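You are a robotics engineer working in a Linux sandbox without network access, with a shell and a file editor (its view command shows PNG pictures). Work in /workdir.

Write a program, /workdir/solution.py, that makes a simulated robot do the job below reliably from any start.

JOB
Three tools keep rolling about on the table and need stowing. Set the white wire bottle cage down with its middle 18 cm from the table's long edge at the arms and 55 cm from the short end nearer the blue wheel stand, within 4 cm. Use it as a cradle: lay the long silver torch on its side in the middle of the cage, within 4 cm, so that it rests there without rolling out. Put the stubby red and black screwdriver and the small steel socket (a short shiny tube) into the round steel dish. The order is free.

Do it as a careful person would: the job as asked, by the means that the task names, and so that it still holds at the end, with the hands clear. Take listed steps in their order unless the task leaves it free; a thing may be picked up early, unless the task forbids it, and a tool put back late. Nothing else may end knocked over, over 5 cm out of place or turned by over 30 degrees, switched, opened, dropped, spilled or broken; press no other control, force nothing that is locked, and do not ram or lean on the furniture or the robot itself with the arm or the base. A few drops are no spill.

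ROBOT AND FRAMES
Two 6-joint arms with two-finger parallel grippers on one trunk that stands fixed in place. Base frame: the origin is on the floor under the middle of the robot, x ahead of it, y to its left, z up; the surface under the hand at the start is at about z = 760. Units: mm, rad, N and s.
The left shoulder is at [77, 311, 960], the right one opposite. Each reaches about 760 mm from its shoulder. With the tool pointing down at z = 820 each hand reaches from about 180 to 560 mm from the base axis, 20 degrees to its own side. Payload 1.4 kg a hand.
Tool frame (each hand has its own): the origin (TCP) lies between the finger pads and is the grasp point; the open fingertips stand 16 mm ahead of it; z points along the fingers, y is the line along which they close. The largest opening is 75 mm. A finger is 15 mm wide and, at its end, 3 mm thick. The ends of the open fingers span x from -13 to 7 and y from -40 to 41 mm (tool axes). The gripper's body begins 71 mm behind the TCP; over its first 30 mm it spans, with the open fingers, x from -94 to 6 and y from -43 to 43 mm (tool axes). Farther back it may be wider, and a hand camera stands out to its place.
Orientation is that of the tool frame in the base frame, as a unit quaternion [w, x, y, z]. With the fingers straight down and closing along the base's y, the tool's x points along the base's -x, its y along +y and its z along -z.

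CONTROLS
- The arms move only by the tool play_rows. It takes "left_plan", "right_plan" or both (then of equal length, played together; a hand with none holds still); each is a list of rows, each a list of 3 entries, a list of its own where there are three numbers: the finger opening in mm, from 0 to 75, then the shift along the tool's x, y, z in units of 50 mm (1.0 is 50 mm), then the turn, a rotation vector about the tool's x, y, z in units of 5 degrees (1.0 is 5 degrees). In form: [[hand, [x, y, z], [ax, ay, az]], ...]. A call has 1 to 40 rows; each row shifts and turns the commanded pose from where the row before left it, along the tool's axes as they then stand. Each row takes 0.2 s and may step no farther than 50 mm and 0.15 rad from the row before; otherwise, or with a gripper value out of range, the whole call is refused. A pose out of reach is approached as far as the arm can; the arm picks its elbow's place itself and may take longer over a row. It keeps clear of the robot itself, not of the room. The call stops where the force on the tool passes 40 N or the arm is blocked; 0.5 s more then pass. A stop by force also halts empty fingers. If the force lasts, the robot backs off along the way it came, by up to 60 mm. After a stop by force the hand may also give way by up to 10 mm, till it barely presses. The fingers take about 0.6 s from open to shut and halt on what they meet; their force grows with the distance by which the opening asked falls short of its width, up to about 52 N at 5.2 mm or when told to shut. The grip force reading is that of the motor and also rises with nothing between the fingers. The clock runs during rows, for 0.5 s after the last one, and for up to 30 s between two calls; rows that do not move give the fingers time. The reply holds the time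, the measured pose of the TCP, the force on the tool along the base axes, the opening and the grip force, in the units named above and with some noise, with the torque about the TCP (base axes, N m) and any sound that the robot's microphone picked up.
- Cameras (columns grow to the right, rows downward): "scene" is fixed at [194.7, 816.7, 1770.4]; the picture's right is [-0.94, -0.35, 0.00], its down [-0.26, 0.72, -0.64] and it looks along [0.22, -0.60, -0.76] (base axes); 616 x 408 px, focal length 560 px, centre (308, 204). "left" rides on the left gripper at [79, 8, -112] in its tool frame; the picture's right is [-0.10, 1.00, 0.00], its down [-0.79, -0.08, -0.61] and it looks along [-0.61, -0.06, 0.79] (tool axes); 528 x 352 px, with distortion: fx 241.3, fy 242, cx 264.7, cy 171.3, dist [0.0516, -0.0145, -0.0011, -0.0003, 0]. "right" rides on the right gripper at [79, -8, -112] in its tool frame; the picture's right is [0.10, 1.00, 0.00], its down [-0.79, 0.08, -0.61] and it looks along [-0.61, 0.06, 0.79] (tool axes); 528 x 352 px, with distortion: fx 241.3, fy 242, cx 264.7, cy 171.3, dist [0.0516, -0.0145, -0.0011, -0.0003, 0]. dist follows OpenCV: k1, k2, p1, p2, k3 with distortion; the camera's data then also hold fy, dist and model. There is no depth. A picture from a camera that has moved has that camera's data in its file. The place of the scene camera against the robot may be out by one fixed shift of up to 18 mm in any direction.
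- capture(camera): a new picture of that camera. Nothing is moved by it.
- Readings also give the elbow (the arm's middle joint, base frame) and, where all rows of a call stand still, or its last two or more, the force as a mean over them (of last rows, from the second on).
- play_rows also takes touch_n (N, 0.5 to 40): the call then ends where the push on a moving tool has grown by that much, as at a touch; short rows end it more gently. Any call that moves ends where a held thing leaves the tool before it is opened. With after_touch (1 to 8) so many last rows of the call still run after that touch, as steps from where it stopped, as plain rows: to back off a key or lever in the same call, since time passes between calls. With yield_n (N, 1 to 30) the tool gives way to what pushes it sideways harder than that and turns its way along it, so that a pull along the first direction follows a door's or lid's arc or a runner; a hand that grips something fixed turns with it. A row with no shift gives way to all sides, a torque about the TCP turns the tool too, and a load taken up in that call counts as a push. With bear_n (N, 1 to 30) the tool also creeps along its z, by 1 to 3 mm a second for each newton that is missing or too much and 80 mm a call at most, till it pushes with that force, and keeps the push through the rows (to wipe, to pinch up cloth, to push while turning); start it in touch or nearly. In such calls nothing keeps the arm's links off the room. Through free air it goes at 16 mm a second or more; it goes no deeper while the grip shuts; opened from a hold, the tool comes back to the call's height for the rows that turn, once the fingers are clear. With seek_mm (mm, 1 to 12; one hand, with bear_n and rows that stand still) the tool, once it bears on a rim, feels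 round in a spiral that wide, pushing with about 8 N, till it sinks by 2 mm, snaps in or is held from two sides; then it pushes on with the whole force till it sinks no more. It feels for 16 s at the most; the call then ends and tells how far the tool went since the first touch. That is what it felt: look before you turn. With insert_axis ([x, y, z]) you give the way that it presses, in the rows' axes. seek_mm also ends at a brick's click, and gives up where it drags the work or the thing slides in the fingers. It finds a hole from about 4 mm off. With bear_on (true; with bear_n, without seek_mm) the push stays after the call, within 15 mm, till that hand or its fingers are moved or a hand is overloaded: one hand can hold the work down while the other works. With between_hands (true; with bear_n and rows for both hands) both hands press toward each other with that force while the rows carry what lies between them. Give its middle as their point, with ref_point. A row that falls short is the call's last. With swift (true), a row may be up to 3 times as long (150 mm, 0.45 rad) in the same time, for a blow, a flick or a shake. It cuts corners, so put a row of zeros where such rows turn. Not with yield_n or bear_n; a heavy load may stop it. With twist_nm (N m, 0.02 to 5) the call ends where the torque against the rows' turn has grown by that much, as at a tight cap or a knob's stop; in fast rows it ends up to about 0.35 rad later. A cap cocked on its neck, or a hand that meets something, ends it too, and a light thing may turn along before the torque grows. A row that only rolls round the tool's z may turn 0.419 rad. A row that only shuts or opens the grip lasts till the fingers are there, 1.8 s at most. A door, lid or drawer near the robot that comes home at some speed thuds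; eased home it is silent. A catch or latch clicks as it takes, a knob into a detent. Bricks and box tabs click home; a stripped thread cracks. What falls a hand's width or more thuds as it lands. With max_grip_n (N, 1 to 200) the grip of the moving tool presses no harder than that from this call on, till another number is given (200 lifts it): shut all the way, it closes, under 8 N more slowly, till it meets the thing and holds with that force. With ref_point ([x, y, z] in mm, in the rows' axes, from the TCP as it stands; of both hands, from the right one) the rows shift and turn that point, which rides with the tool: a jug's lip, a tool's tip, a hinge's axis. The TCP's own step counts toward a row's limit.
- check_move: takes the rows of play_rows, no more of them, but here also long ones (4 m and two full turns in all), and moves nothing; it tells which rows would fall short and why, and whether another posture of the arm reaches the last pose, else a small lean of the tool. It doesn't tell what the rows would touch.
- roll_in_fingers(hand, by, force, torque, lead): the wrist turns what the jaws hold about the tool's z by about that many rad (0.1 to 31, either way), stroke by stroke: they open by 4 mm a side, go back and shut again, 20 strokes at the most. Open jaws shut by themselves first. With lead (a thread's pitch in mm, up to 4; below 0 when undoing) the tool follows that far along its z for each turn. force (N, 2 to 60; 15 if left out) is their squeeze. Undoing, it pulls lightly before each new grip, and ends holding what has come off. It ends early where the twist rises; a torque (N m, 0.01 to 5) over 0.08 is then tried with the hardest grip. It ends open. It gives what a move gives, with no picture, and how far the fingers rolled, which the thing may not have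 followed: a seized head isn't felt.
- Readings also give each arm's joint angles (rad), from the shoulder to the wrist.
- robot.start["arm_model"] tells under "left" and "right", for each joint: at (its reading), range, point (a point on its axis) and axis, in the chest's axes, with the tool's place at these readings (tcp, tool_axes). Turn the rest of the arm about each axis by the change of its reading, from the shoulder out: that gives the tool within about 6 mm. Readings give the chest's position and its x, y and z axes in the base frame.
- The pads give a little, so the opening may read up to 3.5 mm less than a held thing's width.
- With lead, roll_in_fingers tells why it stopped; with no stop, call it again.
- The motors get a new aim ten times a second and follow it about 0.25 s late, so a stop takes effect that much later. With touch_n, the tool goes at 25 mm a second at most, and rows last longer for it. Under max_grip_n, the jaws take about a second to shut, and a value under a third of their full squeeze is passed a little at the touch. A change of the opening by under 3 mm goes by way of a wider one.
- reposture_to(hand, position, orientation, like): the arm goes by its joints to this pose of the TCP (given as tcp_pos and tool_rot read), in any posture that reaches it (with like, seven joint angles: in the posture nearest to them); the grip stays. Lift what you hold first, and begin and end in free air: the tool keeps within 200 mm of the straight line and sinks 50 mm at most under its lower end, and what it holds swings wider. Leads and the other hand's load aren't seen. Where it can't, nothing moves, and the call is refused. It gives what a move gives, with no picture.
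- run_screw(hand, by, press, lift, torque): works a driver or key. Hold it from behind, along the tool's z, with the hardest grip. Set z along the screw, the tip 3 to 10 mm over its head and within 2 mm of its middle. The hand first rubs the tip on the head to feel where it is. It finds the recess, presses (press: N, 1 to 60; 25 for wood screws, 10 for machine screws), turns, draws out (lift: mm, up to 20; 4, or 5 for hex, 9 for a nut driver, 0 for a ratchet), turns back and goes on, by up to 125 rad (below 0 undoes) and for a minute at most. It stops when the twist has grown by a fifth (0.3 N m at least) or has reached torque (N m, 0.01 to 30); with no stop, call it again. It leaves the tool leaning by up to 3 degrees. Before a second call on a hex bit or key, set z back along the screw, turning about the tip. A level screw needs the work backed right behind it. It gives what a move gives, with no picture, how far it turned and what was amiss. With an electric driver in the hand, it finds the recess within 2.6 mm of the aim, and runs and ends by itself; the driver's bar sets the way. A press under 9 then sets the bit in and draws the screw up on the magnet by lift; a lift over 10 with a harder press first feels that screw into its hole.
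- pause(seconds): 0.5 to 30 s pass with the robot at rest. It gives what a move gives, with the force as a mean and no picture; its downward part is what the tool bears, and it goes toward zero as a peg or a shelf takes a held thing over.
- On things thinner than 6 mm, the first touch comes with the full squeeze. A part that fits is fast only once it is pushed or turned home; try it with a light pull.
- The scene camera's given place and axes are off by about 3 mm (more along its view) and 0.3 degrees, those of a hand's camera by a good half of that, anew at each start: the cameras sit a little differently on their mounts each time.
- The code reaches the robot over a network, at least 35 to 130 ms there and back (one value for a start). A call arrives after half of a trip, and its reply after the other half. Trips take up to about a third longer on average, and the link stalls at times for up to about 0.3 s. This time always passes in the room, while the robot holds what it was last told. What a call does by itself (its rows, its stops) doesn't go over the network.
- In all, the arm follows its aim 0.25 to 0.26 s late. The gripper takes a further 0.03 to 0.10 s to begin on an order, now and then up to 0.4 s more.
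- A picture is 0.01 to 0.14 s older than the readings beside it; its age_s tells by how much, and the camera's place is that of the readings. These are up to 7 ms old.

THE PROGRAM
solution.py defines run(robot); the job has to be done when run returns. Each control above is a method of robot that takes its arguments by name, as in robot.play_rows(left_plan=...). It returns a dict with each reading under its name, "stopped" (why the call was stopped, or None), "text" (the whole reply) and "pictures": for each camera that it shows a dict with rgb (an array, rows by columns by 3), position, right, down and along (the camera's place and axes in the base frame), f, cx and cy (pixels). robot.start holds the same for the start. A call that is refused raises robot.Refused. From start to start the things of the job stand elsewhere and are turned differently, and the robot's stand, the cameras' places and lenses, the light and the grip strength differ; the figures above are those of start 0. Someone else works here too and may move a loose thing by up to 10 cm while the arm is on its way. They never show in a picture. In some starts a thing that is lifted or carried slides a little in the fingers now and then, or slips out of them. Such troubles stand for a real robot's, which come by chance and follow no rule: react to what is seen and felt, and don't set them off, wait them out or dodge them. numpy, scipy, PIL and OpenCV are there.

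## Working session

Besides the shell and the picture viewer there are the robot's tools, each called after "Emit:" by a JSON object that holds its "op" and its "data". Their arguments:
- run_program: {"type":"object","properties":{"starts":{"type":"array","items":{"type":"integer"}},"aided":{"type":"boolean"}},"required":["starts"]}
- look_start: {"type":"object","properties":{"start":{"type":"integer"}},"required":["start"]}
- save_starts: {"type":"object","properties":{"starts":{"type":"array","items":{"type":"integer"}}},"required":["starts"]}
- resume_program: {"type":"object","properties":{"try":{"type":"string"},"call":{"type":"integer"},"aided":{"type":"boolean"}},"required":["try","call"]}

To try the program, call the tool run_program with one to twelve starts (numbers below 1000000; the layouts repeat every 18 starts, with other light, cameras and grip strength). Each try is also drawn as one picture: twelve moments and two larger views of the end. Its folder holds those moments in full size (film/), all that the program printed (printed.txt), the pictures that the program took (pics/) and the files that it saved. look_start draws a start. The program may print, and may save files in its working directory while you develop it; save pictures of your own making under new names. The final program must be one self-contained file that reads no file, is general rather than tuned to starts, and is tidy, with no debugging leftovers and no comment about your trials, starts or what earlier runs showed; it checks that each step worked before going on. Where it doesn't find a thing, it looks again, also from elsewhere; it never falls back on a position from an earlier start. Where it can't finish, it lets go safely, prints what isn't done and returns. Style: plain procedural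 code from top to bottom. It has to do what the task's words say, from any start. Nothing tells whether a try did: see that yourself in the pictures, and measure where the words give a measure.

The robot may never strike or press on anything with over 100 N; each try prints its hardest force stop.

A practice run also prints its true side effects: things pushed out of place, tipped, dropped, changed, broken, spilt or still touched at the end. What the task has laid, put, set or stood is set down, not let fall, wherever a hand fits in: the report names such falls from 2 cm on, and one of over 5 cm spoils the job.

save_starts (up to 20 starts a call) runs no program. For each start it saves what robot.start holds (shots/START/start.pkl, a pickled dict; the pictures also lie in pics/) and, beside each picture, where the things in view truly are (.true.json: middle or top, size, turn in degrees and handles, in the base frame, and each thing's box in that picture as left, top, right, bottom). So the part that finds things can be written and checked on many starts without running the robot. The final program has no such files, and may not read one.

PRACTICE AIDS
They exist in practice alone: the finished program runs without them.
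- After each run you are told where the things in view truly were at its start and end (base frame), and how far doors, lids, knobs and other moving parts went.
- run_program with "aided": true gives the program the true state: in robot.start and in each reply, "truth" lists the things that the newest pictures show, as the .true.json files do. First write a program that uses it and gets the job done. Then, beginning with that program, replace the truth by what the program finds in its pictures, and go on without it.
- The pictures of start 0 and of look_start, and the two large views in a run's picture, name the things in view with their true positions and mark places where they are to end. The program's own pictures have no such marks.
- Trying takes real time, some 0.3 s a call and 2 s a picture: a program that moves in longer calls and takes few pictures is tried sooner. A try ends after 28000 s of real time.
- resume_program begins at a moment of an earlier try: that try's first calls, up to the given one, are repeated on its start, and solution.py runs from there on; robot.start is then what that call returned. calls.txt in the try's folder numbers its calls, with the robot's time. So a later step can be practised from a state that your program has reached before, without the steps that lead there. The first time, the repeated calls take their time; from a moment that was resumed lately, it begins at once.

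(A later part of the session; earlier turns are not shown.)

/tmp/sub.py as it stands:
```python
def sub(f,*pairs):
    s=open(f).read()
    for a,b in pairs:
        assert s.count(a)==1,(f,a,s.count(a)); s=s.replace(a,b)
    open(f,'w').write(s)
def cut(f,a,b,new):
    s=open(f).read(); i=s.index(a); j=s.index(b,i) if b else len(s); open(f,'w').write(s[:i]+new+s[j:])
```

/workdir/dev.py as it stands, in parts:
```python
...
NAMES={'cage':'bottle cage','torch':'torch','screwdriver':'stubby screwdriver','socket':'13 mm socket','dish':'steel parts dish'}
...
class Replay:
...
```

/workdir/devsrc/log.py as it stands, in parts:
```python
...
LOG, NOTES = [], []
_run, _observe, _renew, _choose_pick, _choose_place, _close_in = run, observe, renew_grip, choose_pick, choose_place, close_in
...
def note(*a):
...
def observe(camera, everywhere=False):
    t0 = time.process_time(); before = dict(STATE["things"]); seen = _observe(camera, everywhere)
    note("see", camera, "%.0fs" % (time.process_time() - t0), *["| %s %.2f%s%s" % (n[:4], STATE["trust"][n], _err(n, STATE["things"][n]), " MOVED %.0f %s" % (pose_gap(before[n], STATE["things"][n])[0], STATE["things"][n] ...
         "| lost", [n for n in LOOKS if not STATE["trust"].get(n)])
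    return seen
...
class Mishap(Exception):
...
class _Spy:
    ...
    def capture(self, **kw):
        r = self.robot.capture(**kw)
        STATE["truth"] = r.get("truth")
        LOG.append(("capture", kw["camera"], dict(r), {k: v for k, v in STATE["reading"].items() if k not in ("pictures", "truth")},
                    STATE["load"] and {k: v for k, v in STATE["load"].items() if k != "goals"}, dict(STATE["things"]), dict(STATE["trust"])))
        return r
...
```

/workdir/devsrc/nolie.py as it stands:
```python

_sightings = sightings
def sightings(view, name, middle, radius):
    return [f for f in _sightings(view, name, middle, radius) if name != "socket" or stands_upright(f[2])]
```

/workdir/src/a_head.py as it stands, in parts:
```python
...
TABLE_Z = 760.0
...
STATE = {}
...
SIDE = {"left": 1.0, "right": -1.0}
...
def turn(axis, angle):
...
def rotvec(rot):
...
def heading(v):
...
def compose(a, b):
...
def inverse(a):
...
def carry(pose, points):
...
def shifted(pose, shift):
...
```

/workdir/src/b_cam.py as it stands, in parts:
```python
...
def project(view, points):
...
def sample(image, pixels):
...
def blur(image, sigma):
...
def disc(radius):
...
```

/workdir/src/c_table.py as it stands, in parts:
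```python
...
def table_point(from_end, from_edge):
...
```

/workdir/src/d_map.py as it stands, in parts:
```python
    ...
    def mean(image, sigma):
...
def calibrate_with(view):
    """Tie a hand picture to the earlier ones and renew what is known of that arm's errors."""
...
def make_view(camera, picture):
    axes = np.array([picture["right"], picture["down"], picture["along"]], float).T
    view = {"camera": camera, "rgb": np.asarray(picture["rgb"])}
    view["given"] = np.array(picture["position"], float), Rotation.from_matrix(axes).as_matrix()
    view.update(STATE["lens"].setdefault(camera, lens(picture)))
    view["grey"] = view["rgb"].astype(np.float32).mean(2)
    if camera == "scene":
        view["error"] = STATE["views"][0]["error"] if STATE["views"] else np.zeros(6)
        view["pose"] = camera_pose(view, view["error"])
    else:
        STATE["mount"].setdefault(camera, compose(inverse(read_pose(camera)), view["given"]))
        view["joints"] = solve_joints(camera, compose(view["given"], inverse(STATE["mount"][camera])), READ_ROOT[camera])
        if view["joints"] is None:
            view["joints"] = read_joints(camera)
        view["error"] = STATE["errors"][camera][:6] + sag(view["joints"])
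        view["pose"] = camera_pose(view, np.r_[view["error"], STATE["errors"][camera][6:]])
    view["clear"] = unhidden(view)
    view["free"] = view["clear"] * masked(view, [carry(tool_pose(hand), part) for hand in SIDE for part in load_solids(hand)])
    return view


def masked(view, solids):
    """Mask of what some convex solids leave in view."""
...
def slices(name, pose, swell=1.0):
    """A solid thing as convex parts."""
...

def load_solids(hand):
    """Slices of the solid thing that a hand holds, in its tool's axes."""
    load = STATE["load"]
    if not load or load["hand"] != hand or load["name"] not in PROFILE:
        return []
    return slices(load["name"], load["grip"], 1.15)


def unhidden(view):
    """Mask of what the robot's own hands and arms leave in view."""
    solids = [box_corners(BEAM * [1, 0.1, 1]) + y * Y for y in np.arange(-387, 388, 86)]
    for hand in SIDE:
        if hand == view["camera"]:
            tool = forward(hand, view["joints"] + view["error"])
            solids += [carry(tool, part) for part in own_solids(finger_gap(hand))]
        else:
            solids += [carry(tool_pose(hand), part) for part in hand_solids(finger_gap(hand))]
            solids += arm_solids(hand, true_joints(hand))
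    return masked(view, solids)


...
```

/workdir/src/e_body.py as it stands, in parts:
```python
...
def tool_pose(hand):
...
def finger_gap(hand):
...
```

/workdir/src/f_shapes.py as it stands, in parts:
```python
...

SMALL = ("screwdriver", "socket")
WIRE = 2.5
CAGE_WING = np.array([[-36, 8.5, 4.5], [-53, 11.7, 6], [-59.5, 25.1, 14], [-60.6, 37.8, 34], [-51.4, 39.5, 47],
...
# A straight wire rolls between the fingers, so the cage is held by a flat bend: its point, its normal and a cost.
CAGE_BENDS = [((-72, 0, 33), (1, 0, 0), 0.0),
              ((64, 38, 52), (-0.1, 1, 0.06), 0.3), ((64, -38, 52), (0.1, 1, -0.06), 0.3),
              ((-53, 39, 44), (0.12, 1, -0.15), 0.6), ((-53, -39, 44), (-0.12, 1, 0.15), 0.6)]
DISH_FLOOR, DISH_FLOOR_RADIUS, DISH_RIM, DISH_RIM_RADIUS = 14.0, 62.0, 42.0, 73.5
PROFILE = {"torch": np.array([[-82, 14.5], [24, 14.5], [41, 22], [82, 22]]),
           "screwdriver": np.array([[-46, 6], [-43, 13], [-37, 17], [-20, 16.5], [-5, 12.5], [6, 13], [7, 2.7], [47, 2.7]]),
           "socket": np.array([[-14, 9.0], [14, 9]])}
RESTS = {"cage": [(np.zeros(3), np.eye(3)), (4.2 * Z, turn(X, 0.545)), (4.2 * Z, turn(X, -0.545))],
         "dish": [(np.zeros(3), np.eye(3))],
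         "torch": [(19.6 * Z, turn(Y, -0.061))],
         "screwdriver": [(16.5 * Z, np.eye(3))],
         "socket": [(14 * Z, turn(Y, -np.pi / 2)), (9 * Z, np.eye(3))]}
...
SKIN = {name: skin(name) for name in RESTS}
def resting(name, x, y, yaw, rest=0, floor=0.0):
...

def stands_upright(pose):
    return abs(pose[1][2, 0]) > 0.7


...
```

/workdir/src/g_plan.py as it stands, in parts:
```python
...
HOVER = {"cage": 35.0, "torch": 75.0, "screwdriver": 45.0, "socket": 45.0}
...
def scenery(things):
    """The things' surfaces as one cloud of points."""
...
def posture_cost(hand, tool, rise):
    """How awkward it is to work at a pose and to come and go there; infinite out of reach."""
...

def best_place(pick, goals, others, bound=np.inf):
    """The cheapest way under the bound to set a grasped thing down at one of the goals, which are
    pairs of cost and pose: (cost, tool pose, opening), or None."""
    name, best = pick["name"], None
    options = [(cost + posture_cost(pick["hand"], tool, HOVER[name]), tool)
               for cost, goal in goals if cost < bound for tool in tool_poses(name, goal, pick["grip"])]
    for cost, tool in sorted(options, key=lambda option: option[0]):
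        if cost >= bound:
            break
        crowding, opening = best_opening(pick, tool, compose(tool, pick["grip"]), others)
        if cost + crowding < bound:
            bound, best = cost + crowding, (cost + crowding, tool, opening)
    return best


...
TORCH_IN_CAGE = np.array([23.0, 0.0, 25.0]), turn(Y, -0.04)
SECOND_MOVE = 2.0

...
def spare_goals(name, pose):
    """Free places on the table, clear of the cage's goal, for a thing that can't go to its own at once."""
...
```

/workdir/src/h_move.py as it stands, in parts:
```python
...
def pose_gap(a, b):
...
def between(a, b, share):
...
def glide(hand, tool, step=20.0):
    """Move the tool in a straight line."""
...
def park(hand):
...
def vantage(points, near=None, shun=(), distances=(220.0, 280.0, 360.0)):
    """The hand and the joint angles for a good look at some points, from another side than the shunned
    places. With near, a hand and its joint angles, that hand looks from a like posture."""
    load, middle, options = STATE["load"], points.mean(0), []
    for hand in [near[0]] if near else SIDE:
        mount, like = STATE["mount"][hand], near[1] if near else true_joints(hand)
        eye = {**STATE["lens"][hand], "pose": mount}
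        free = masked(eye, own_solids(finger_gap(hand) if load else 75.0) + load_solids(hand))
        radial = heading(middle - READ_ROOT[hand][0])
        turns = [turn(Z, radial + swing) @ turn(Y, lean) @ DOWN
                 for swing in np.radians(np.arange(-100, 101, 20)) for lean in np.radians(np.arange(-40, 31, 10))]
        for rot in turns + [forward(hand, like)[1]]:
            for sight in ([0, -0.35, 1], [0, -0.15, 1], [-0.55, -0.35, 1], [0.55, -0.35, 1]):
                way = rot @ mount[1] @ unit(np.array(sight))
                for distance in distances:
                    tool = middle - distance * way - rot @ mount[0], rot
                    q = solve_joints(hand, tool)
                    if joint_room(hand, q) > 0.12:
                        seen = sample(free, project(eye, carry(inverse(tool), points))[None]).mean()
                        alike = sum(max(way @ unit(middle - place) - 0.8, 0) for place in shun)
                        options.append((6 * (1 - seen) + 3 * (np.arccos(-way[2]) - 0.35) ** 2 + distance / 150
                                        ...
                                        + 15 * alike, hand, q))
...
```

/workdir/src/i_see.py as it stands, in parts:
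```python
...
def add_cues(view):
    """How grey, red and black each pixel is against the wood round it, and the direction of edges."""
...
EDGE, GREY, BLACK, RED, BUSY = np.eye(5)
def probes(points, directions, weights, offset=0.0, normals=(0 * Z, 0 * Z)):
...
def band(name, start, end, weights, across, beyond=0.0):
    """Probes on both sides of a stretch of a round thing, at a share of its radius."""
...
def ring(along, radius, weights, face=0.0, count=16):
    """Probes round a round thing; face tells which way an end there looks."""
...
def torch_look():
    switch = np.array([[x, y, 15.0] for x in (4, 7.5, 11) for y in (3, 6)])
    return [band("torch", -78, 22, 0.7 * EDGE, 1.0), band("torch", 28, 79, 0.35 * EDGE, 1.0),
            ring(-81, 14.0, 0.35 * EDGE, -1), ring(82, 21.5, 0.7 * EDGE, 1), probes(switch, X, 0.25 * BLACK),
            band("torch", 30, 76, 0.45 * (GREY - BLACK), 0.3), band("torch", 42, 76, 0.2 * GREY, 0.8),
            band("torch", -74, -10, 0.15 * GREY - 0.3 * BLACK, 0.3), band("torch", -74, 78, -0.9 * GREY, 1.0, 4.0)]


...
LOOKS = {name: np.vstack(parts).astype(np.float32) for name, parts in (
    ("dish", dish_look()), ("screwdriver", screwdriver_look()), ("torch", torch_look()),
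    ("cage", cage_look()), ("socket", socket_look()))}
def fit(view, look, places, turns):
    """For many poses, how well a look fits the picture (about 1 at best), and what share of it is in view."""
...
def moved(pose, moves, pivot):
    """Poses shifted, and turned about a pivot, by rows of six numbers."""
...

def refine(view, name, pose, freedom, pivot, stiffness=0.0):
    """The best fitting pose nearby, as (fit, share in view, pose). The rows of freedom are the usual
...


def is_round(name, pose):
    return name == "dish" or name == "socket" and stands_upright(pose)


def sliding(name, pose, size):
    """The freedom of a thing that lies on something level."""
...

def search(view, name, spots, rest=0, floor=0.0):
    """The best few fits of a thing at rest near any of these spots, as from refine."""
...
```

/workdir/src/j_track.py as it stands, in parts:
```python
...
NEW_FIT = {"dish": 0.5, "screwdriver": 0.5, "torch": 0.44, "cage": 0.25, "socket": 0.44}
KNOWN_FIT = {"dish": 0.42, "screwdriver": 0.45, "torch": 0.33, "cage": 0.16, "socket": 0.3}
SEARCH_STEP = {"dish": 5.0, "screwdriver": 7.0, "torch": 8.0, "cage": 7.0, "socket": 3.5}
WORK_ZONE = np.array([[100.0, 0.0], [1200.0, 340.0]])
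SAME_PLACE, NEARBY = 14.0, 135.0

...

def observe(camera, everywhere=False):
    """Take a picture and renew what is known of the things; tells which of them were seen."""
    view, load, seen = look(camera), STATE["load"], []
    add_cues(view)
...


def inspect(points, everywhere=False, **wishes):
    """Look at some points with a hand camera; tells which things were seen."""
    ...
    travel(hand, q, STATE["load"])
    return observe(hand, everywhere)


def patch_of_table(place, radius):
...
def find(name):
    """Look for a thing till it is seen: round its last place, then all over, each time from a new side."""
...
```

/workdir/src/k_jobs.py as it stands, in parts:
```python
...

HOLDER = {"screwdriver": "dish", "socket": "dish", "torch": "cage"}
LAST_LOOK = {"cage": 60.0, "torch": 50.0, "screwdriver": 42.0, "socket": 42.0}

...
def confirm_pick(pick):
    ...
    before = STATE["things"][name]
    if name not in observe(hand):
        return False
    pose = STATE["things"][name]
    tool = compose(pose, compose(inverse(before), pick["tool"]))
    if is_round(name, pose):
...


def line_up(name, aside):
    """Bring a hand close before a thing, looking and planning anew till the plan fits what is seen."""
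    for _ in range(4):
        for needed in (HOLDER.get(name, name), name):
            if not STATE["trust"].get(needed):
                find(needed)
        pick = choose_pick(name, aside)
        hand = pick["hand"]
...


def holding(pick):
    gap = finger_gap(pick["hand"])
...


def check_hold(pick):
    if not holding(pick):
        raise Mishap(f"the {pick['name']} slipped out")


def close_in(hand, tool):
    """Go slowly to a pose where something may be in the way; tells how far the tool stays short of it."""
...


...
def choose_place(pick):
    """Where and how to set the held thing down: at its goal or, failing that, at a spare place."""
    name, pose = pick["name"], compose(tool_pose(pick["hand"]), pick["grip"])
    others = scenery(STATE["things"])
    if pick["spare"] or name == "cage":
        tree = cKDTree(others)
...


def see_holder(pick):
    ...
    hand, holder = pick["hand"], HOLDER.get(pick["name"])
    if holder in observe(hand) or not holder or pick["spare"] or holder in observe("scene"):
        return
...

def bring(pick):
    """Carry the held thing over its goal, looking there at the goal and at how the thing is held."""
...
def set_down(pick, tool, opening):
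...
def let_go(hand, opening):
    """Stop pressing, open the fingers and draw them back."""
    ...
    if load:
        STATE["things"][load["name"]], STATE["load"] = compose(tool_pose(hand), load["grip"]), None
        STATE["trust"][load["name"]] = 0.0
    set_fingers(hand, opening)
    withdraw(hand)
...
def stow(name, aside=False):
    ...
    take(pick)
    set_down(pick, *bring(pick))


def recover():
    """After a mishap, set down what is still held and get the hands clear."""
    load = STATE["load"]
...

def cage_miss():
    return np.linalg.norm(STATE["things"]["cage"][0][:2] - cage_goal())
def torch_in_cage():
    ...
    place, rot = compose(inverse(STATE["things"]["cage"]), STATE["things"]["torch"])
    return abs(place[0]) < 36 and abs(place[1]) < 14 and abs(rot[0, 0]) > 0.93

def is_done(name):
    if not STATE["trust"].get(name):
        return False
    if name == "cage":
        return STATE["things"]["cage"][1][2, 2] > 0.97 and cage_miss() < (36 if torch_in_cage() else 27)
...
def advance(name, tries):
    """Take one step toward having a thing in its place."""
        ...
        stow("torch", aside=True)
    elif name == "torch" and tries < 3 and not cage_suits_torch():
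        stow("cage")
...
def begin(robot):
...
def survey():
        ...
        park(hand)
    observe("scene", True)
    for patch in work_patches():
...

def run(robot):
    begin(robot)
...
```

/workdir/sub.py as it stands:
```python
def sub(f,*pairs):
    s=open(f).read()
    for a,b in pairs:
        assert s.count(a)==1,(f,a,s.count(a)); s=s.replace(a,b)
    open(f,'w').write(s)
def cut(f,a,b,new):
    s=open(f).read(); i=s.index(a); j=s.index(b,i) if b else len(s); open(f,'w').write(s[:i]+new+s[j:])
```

```bash
cd /workdir && export OMP_NUM_THREADS=1 && python - <<'E'
from sub import *
cut('src/f_shapes.py','CAGE_BENDS =','DISH_FLOOR, DISH','''CAGE_BENDS = [((-72, 0, 33), (1, 0, -0.07), 0.0),
              ((60, 37, 58), (-0.2, 1, 0.09), 0.8), ((60, -37, 58), (0.2, 1, -0.09), 0.8),
              ((-53, 39, 45), (0.22, 1, -0.27), 1.2), ((-53, -39, 45), (-0.22, 1, 0.27), 1.2)]
''')
sub('src/f_shapes.py',('"screwdriver": [(16.5 * Z, np.eye(3))]','"screwdriver": [(13.6 * Z, turn(Y, 0.1))]'),
('SMALL = ("screwdriver", "socket")\n','HOLDER = {"screwdriver": "dish", "socket": "dish", "torch": "cage"}\n'),
('''def stands_upright(pose):''','''def floor_at(name, places):
    """How far above the table a thing would rest at these places, be they in the cage or the dish."""
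    holder = STATE["things"].get(HOLDER.get(name))
    if holder is None:
        return np.zeros(places.shape[:-1])
    radius, height = (42.0, 4.0) if name == "torch" else (DISH_FLOOR_RADIUS, DISH_FLOOR)
    return height * (np.linalg.norm(places[..., :2] - holder[0][:2], axis=-1) < radius)


def settled(name, pose):
    """The way of resting that is nearest to a pose."""
    rests = [resting(name, *pose[0][:2], heading(pose[1][:, 0]), rest, floor_at(name, pose[0]))
             for rest in range(len(RESTS[name]))]
    if name == "cage":
        return min(rests, key=lambda rest: abs(rest[1][2, 1] - pose[1][2, 1]))
    return min(rests, key=lambda rest: stands_upright(rest) != stands_upright(pose))


def stands_upright(pose):'''))
sub('src/k_jobs.py',('HOLDER = {"screwdriver": "dish", "socket": "dish", "torch": "cage"}\n',''))
sub('src/i_see.py',
('''probes(switch, X, 0.25 * BLACK),
''','''probes(switch, X, 0.2 * BLACK),
            probes(switch_ends, Y, 0.1 * EDGE), *[ring(x, 22.0, 0.12 * EDGE) for x in (53, 59, 65.5)],
'''),
('''    return [band("torch", -78, 22, 0.7 * EDGE, 1.0), band("torch", 28, 79, 0.35 * EDGE, 1.0),
            ring(-81, 14.0, 0.35 * EDGE, -1), ring(82, 21.5, 0.7 * EDGE, 1),''','''    switch_ends = np.array([[x, y, 15.0] for x in (-1, 17) for y in (2, 4.5, 7)])
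    return [band("torch", -78, 22, 0.65 * EDGE, 1.0), band("torch", 28, 79, 0.35 * EDGE, 1.0),
            ring(-81, 14.0, 0.3 * EDGE, -1), ring(81.5, 21.5, 0.5 * EDGE, 1),'''))
cut('src/i_see.py','def refine(','def is_round','''def joint_fit(views, name, places, turns):
    """The fit over several views, each counted by how much it shows, and the largest share in view."""
    fits, shares = np.array([fit(view, LOOKS[name], places, turns) for view in views]).transpose(1, 0, 2)
    weights = shares.mean(1) + 1e-6
    return weights @ fits / weights.sum(), shares.max(0)


def refine(views, name, pose, freedom, pivot, stiffness=0.0):
    """The best fitting pose nearby, as (fit, share in view, pose). The rows of freedom are the usual
    sizes of the ways in which the pose may differ; stiffness is the price of using them."""
    chance, size = np.random.default_rng(0), len(freedom)
    middle, spread = np.zeros(size), np.eye(size)
    for _ in range(3 + 2 * size):
        tried = middle + np.vstack([np.zeros(size), chance.normal(size=(20 * size, size))]) @ spread
        fits, shares = joint_fit(views, name, *moved(pose, tried @ freedom, pivot))
        best = np.argsort(stiffness * (tried ** 2).sum(1) - fits)[:4 * size]
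        middle = tried[best[0]]
        spread = np.linalg.cholesky(0.7 * np.cov(tried[best].T) + 0.12 * spread.T @ spread).T
    places, turns = moved(pose, middle[None] @ freedom, pivot)
    return fits[best[0]], shares[best[0]], (places[0], turns[0])


def softened(view, sigma):
    return {**view, **{key: blur(view[key], sigma / 2 if view["camera"] == "scene" else sigma) for key in ("edge", "paint")}}


''')
cut('src/i_see.py','def search(',None,'''def search(view, name, spots, rest):
    """The best few fits of a thing at rest near any of these spots, as from refine."""
    rough, home = softened(view, 2.3), resting(name, 0, 0, 0, rest)
    places = np.c_[spots, home[0][2] + floor_at(name, spots)]
    if len(places):
        sight = view["pose"][0] - places
        places = places[(sample(cv2.dilate(view["free"], disc(10)), project(view, places)[None])[0] > 0.5)
                        & (sight[:, 2] > 0.4 * np.linalg.norm(sight, axis=1))]
    if len(places) == 0:
        return []
    look = LOOKS[name][::len(LOOKS[name]) // 90 * 2 + 1]
    turns = [turn(Z, yaw) @ home[1] for yaw in np.radians([0] if is_round(name, home) else np.arange(0, 360, 12))]
    fits = np.array([fit(rough, look, places, np.broadcast_to(rot, (len(places), 3, 3)))[0] for rot in turns])
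    found = []
    for _ in range(3 if rest else 5):
        k, at = np.unravel_index(fits.argmax(), fits.shape)
        found.append(refine([view], name, (places[at], turns[k]), sliding(name, home, 3.0), places[at]))
        alike = np.array([pose_gap((0, rot), (0, turns[k]))[1] < 0.5 for rot in turns])
        fits[np.ix_(alike, np.linalg.norm(places - places[at], axis=1) < 14)] = -1
    return found
''')
cut('src/j_track.py','SAME_PLACE, NEARBY','def inspect','''NEARBY = 135.0


def share_in_view(view, name, pose):
    return fit(view, LOOKS[name], pose[0][None], pose[1][None])[1][0]


def sightings(view, name, middle, radius):
    """Fits of a thing within a radius, in each way that it may rest."""
    step = SEARCH_STEP[name]
    grid = np.stack(np.meshgrid(*[np.arange(low, high, step) for low, high in WORK_ZONE.T]), -1).reshape(-1, 2)
    spots = table_point(grid[:, :1], grid[:, 1:])
    spots = spots[np.linalg.norm(spots - middle[:2], axis=1) < radius]
    return [(score - 0.03 * (rest > 0), share, pose) for rest in range(len(RESTS[name]))
            for score, share, pose in search(view, name, spots, rest)]


def track(view, name, everywhere):
    """Look for a thing in a view, where it was and round about; tells whether it is seen.
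    A thing is trusted as far as it has fitted so far, and only a better fit elsewhere overrules that."""
    known, trust = STATE["things"].get(name), STATE["trust"].get(name, 0.0)
    expected, bar, seen = share_in_view(view, name, known) if known else 0.0, NEW_FIT[name], False
    if expected > 0.33:
        score, share, pose = refine([view], name, known, sliding(name, known, 3.0 if trust else 5.0), known[0], 0.006)
        if score > KNOWN_FIT[name] * (0.8 if floor_at(name, known[0]) else 1.0):
            detail = view["matrix"][0, 0] / np.linalg.norm(known[0] - view["pose"][0])
            STATE["things"][name] = between(known, pose, min(0.8 * share * detail ** 2, 1.0) if trust else 1.0)
            STATE["trust"][name] = ((trust or score) + score) / 2
            bar, seen = max(bar, score + 0.08), True
    if expected < 0.5:
        bar = max(bar, trust + 0.05)
    if everywhere or not trust or expected > 0.5:
        radius = np.inf if everywhere or not (trust or seen) else NEARBY
        for score, share, pose in sightings(view, name, known[0] if known else Z, radius):
            if score > bar and share > 0.85 - 0.25 * (score > bar + 0.1 and view["camera"] != "scene"):
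                STATE["things"][name], STATE["trust"][name], bar, seen = pose, score, score, True
    return seen


def renew_grip(views):
    """Measure how the held thing sits, since it may have turned or slid in the fingers."""
    load = STATE["load"]
    name, tool = load["name"], tool_pose(load["hand"])
    pose, axes, loose = compose(tool, load["grip"]), tool[1].T, 0.06 if name == "cage" else 0.012
    views = [{**view, "free": view["clear"]} for view in views]
    freedom = np.block([[axes * [[2.0], [1.0], [2.0]], np.zeros((3, 3))], [np.zeros((3, 3)), axes * [[loose], [0.06], [loose]]]])
    moves = np.random.default_rng(0).normal(size=(900, 6)) * [2.5, 1, 2.5, 3.5, 5, 3.5] @ freedom
    places, turns = moved(pose, moves, tool[0])
    best = joint_fit([softened(view, 4.0) for view in views], name, places, turns)[0].argsort()[-4:]
    fits = [refine(views, name, start, freedom, tool[0], 0.004) for start in [pose, *zip(places[best], turns[best])]]
    score, share, pose = max(fits, key=lambda found: found[0] - 0.12 * pose_gap(found[2], pose)[1] - 0.02 * (found is not fits[0]))
    if score > KNOWN_FIT[name] and share > 0.25:
        load["grip"] = compose(inverse(tool), pose)
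    return score, share


def observe(*cameras, everywhere=False):
    """Take pictures and renew what is known of the things; tells which of them were seen."""
    views, load, seen = [look(camera) for camera in cameras], STATE["load"], []
    for view in views:
        add_cues(view)
    if load and len(views) > 1:
        renew_grip(views)
    for view in views:
        view["free"] = view["clear"] * masked(view, load_solids())
        for name in LOOKS:
            if not (load and load["name"] == name) and track(view, name, everywhere):
                seen.append(name)
                if name in PROFILE:
                    view["free"] = view["free"] * masked(view, slices(name, STATE["things"][name]))
    return seen


''')
sub('src/j_track.py',('return observe(hand, everywhere)','return observe(hand, everywhere=everywhere)'))
cut('src/d_map.py','def load_solids','def unhidden','''def load_solids(tool=None):
    """Slices of the solid thing that a hand holds, at this tool pose or else where it is."""
    load = STATE["load"]
    if not load or load["name"] not in PROFILE:
        return []
    return slices(load["name"], compose(tool or tool_pose(load["hand"]), load["grip"]), 1.15)


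''')
sub('src/d_map.py',('masked(view, [carry(tool_pose(hand), part) for hand in SIDE for part in load_solids(hand)])','masked(view, load_solids())'))
sub('src/h_move.py',('+ load_solids(hand))','+ load_solids((np.zeros(3), np.eye(3))))'))
sub('src/g_plan.py',
('''    options = [(cost + posture_cost(pick["hand"], tool, HOVER[name]), tool)
''','''    options = [(cost + posture_cost(pick["hand"], tool, HOVER[name]) + effort(pick["tool"], tool), tool)
'''),
('''def best_place(''','''def effort(start, end):
    shift, angle = pose_gap(start, end)
    return min(shift, HOVER["torch"] + 25) / 200 + 0.15 * angle


def best_place('''),('SECOND_MOVE = 2.0','SECOND_MOVE = 2.5'))
sub('src/k_jobs.py',
('''    check_hold(pick)
    observe(hand)
''','''    check_hold(pick)
    observe(hand, "scene")
'''),
('''    name, pose = pick["name"], compose(tool_pose(pick["hand"]), pick["grip"])
    others = scenery(STATE["things"])
''','''    pick["tool"] = tool_pose(pick["hand"])
    name, pose, others = pick["name"], compose(pick["tool"], pick["grip"]), scenery(STATE["things"])
'''),
('''if holder in observe(hand) or not holder or pick["spare"] or holder in observe("scene"):''','''if holder in observe(hand, "scene") or not holder or pick["spare"]:'''),
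('''        STATE["things"][load["name"]], STATE["load"] = compose(tool_pose(hand), load["grip"]), None
        STATE["trust"][load["name"]] = 0.0
''','''        name, STATE["load"] = load["name"], None
        STATE["things"][name] = settled(name, compose(tool_pose(hand), load["grip"]))
        STATE["trust"].update({name: 0.0, HOLDER.get(name, name): 0.0})
'''),
('''    if name not in observe(hand):
        return False
''','''    if name not in observe(hand):
        STATE["trust"][name] = 0.0
        return False
'''),
('''        for needed in (HOLDER.get(name, name), name):
            if not STATE["trust"].get(needed):
                find(needed)
''','''        find_with_holder(name)
'''),
('''    set_down(pick, *bring(pick))


def recover''','''    set_down(pick, *bring(pick))
    find_with_holder(name)


def recover'''),
('''def line_up(''','''def find_with_holder(name):
    for thing in (HOLDER.get(name, name), name):
        if not STATE["trust"].get(thing):
            find(thing)


def line_up('''),
('''    if not STATE["trust"].get(name):
        find(name)
    elif name == "cage" and''','''    find_with_holder(name)
    if is_done(name):
        return
    if name == "cage" and'''),
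('observe("scene", True)','observe("scene", everywhere=True)'),
('abs(place[0]) < 36 and abs(place[1]) < 14 and abs(rot[0, 0]) > 0.93','np.linalg.norm(place[:2]) < 37 and abs(place[1]) < 18 and abs(rot[0, 0]) > 0.92'),
)
sub('devsrc/log.py',('''def observe(camera, everywhere=False):
    t0 = time.process_time(); before = dict(STATE["things"]); seen = _observe(camera, everywhere)
    note("see", camera,''','''def observe(*cameras, everywhere=False):
    t0 = time.process_time(); before = dict(STATE["things"]); seen = _observe(*cameras, everywhere=everywhere)
    note("see", "+".join(cameras),'''),('for n in seen]','for n in LOOKS if n in seen]'),
('''        STATE["truth"] = r.get("truth")
''','''        STATE["truth"] = (STATE.get("truth") or []) * (LOG[-1][0] == "capture") + (r.get("truth") or [])
'''))
E
cat > t_grip.py <<'E'
"""t_grip.py RUN...: in-hand fits from the planned grip, against truth"""
from t_det import *
def err(name,pose,t):
    c=carry(pose,{"cage":34*Z}.get(name,0*Z)); up=pose[1][2,0 if name=="socket" else 2]
    tilt=np.degrees(np.arcsin(abs(pose[1][2,0])) if name in("torch","screwdriver") else np.arccos(min(abs(up),1)))
    return " e%s y%.0f tilt %.0f/%.0f"%((c-t["centre"]).round().astype(int),0 if is_round(name,pose) else (np.degrees(heading(pose[1][:,0]))-t["yaw"]+180)%360-180,tilt,t["tilt"])
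names=sys.argv[1].split(',')
for run in sys.argv[2:]:
    L=pickle.load(open(f'runs/{run}/log.pkl','rb')); begin(Replay(L[0][1])); grip=None; V=[]
    for i,e in enumerate(L):
        if e[0]!='capture': continue
        STATE['reading']=e[3]; STATE['load']=e[4] and dict(e[4]); v=make_view(e[1],e[2]['pictures'][e[1]])
        if e[1] in SIDE: calibrate_with(v); V=[]; T={}
        if not e[4]: grip=None; continue
        name=e[4]['name']; grip=grip or e[4]['grip']
        if name not in names: continue
        add_cues(v); V.append(v); T={**T,**{t['name']:t for t in e[2]['truth']}}
        if L[i+1][0]=='capture': continue
        STATE['load']['grip']=grip; t0=time.time(); r=renew_grip(V); g=STATE['load']['grip']
        if NAMES[name] in T: print(run,i,name,len(V),np.round(r,2),'%.1fs'%(time.time()-t0),'plan',err(name,compose(tool_pose(e[4]['hand']),grip),T[NAMES[name]]),'| fit',err(name,compose(tool_pose(e[4]['hand']),g),T[NAMES[name]]),np.degrees(rotvec(g[1]@grip[1].T)).round())
E
python t_grip.py cage,torch 013_start3 013_start15 013_start18
```

```text
013_start3 101 cage 1 [0.39 0.66] 0.6s plan  e[ 1 -1 -3] y-1 tilt 2/3 | fit  e[ 1 -1  0] y0 tilt 3/3 [-3. -1.  1.]
013_start3 106 cage 1 [0.38 0.64] 0.6s plan  e[ 2  1 -3] y-0 tilt 3/2 | fit  e[2 0 1] y-0 tilt 3/2 [-3.  1.  1.]
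013_start3 217 torch 1 [0.51 0.56] 0.3s plan  e[-2 -1 -3] y-0 tilt 4/1 | fit  e[  0   2 -13] y-1 tilt 10/1 [ 0. -6.  0.]
013_start3 222 torch 1 [0.43 0.54] 0.3s plan  e[ 0 -2 -4] y-0 tilt 3/19 | fit  e[ 2  0 -8] y1 tilt 0/19 [-0. -4.  0.]
013_start3 225 torch 2 [0.4 0.7] 0.5s plan  e[ 0 -2 -4] y-0 tilt 3/19 | fit  e[ 0 -1 -4] y0 tilt 3/19 [-0. -1.  0.]
013_start3 271 torch 1 [0.37 0.56] 0.3s plan  e[ 1 -4 -2] y2 tilt 5/69 | fit  e[  4 -13 -10] y4 tilt 1/69 [ 2.  3. -2.]
013_start3 276 torch 1 [0.36 0.53] 0.3s plan  e[ 2 -4  0] y2 tilt 9/78 | fit  e[  3 -14  -4] y3 tilt 10/78 [ 1.  1. -1.]
013_start3 279 torch 2 [0.29 0.7 ] 0.6s plan  e[ 2 -4  0] y2 tilt 9/78 | fit  e[ 2 -4  0] y2 tilt 9/78 [0. 0. 0.]
013_start3 282 torch 1 [0.4  0.54] 0.2s plan  e[ 1 -4 -2] y2 tilt 7/61 | fit  e[  1 -13  -6] y3 tilt 8/61 [-2.  1. -1.]
013_start3 286 torch 1 [0.24 0.55] 0.3s plan  e[-2 -2 -3] y3 tilt 34/66 | fit  e[-2 -2 -3] y3 tilt 34/66 [0. 0. 0.]
013_start3 290 torch 1 [0.23 0.52] 0.3s plan  e[-2 -2 -3] y2 tilt 33/64 | fit  e[-2 -2 -3] y2 tilt 33/64 [0. 0. 0.]
013_start3 296 torch 1 [0.39 0.5 ] 0.2s plan  e[ 0 -5 -1] y2 tilt 1/70 | fit  e[ -6 -17  10] y4 tilt 11/70 [-2.  9. -4.]
013_start15 147 cage 1 [0.51 0.35] 0.7s plan  e[23 27  0] y22 tilt 1/12 | fit  e[ 0  3 -1] y-0 tilt 12/12 [-11.   1.  23.]
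013_start15 152 cage 1 [0.53 0.36] 0.5s plan  e[21 29  8] y24 tilt 26/20 | fit  e[ 0  3 -1] y-1 tilt 20/20 [-12.   1.  24.]
013_start15 157 cage 1 [0.52 0.36] 0.6s plan  e[24 27  7] y24 tilt 12/3 | fit  e[ 0  3 -1] y-0 tilt 3/3 [-11.   1.  24.]
013_start15 196 torch 1 [0.54 0.53] 0.3s plan  e[ 0  4 -4] y0 tilt 4/1 | fit  e[0 4 0] y1 tilt 1/1 [ 0.  3. -0.]
013_start15 202 torch 1 [0.54 0.56] 0.4s plan  e[ 1 -2 -2] y1 tilt 14/17 | fit  e[ -1   0 -15] y-2 tilt 7/17 [ 1. -6.  2.]
013_start15 205 torch 2 [0.47 0.67] 0.5s plan  e[ 1 -2 -1] y1 tilt 14/17 | fit  e[ 0  0 -2] y1 tilt 14/17 [ 0.  0. -0.]
013_start18 132 cage 1 [0.46 0.56] 0.6s plan  e[ -7 -11   3] y-2 tilt 28/46 | fit  e[ 0 -2  2] y4 tilt 45/46 [17. -1.  6.]
013_start18 137 cage 1 [0.55 0.56] 0.6s plan  e[ -6 -12   6] y-5 tilt 8/21 | fit  e[ 0 -3  2] y2 tilt 22/21 [18. -0.  6.]
013_start18 178 cage 1 [0.53 0.53] 0.8s plan  e[ 4  4 -2] y4 tilt 2/2 | fit  e[1 0 0] y0 tilt 1/2 [ 1. -0.  4.]
013_start18 183 cage 1 [0.55 0.55] 0.6s plan  e[5 2 0] y4 tilt 2/3 | fit  e[2 0 0] y-0 tilt 1/3 [-0.  2.  4.]
013_start18 242 torch 1 [0.56 0.56] 0.3s plan  e[-1  2 -1] y2 tilt 4/1 | fit  e[-2  2 -7] y3 tilt 7/1 [-0. -2. -1.]
013_start18 248 torch 1 [0.52 0.54] 0.2s plan  e[ 4 -1  1] y3 tilt 5/8 | fit  e[ 1 -2 -1] y2 tilt 4/8 [-0.  1.  1.]
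013_start18 251 torch 2 [0.45 0.7 ] 0.5s plan  e[ 4 -1  1] y3 tilt 5/8 | fit  e[ 2 -2 -2] y2 tilt 6/8 [-0. -1.  1.]
```

```bash
cd /workdir && export OMP_NUM_THREADS=1 && python - <<'E'
from sub import *
cut('src/k_jobs.py','def holding(','def close_in','''def holding(hand):
    return STATE["opening"][hand] == 0 and finger_gap(hand) > 1.2


def check_hold(pick):
    if not holding(pick["hand"]):
        raise Mishap(f"the {pick['name']} slipped out")


''')
sub('src/k_jobs.py',('''    if not holding(pick):
        raise Mishap(f"the fingers did''','''    if not holding(hand) or abs(finger_gap(hand) - pick["width"]) > 6:
        raise Mishap(f"the fingers did'''))
cut('src/k_jobs.py','def recover','def cage_miss','''def put_aside(load):
    """Set what is held down at a spare place or, failing that, lower it where it is."""
    hand = load["hand"]
    for _ in range(2):
        load.update(spare=True, goals=spare_goals(load["name"], compose(tool_pose(hand), load["grip"])))
        if not holding(hand) or attempt(lambda: set_down(load, *bring(load))):
            return
    if holding(hand):
        height = carry(compose(tool_pose(hand), load["grip"]), SKIN[load["name"]])[:, 2].min() - TABLE_Z
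        attempt(lambda: glide(hand, shifted(tool_pose(hand), -height * Z), 7.0))


def recover():
    """After a mishap, set down what is still held and get the hands clear."""
    if STATE["load"]:
        put_aside(STATE["load"])
    for hand in SIDE:
        if STATE["opening"][hand] < 75 or tool_pose(hand)[0][2] < TABLE_Z + 70:
            attempt(lambda: let_go(hand, min(max(STATE["opening"][hand], finger_gap(hand) + 18), 75.0)))


def attempt(step):
    """Do a step and tell whether it went as planned."""
    try:
        step()
    except Mishap as mishap:
        print(f"Trouble: {mishap}.")
        return False
    return True


''')
cut('src/k_jobs.py','def run(robot)',None,'''def look_over():
    """Take nothing for granted, and look at the dish and the cage with what is in them."""
    STATE["trust"].clear()
    for holder in ("dish", "cage"):
        if holder in STATE["things"]:
            inspect(patch_of_table(STATE["things"][holder][0], 85))


def pending(tries):
    return [name for name in tries
            if not is_done(name) and tries[name] < MOST_TRIES and (name != "torch" or is_done("cage"))]


def run(robot):
    begin(robot)
    attempt(survey)
    tries = {"screwdriver": 0, "socket": 0, "cage": 0, "torch": 0}
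    while pending(tries):
        while pending(tries):
            name = min(pending(tries), key=tries.get)
            tries[name] += 1
            if not attempt(lambda: advance(name, tries[name])):
                recover()
        attempt(look_over)
        for name in LOOKS:
            if not STATE["trust"].get(name):
                attempt(lambda: find(name))
        for hand in SIDE:
            attempt(lambda: park(hand))
        observe("scene")
    for name in tries:
        if not is_done(name):
            print(f"Not done: the {name} is not seen in its place.")
''')
sub('src/k_jobs.py',('LAST_LOOK = {','MOST_TRIES = 5\nLAST_LOOK = {'),('name == "torch" and tries < 3 and','name == "torch" and tries <= 3 and'))
sub('src/j_track.py',('''    if everywhere or not trust or expected > 0.5:
        radius = np.inf if everywhere or not (trust or seen) else NEARBY
''','''    if everywhere or expected > 0.5 or not (trust or seen):
        radius = np.inf if everywhere or not (trust or seen) else NEARBY
'''))
E
./build.sh devsrc/nolie.py devsrc/log.py
```

```text
1739 solution.py
```

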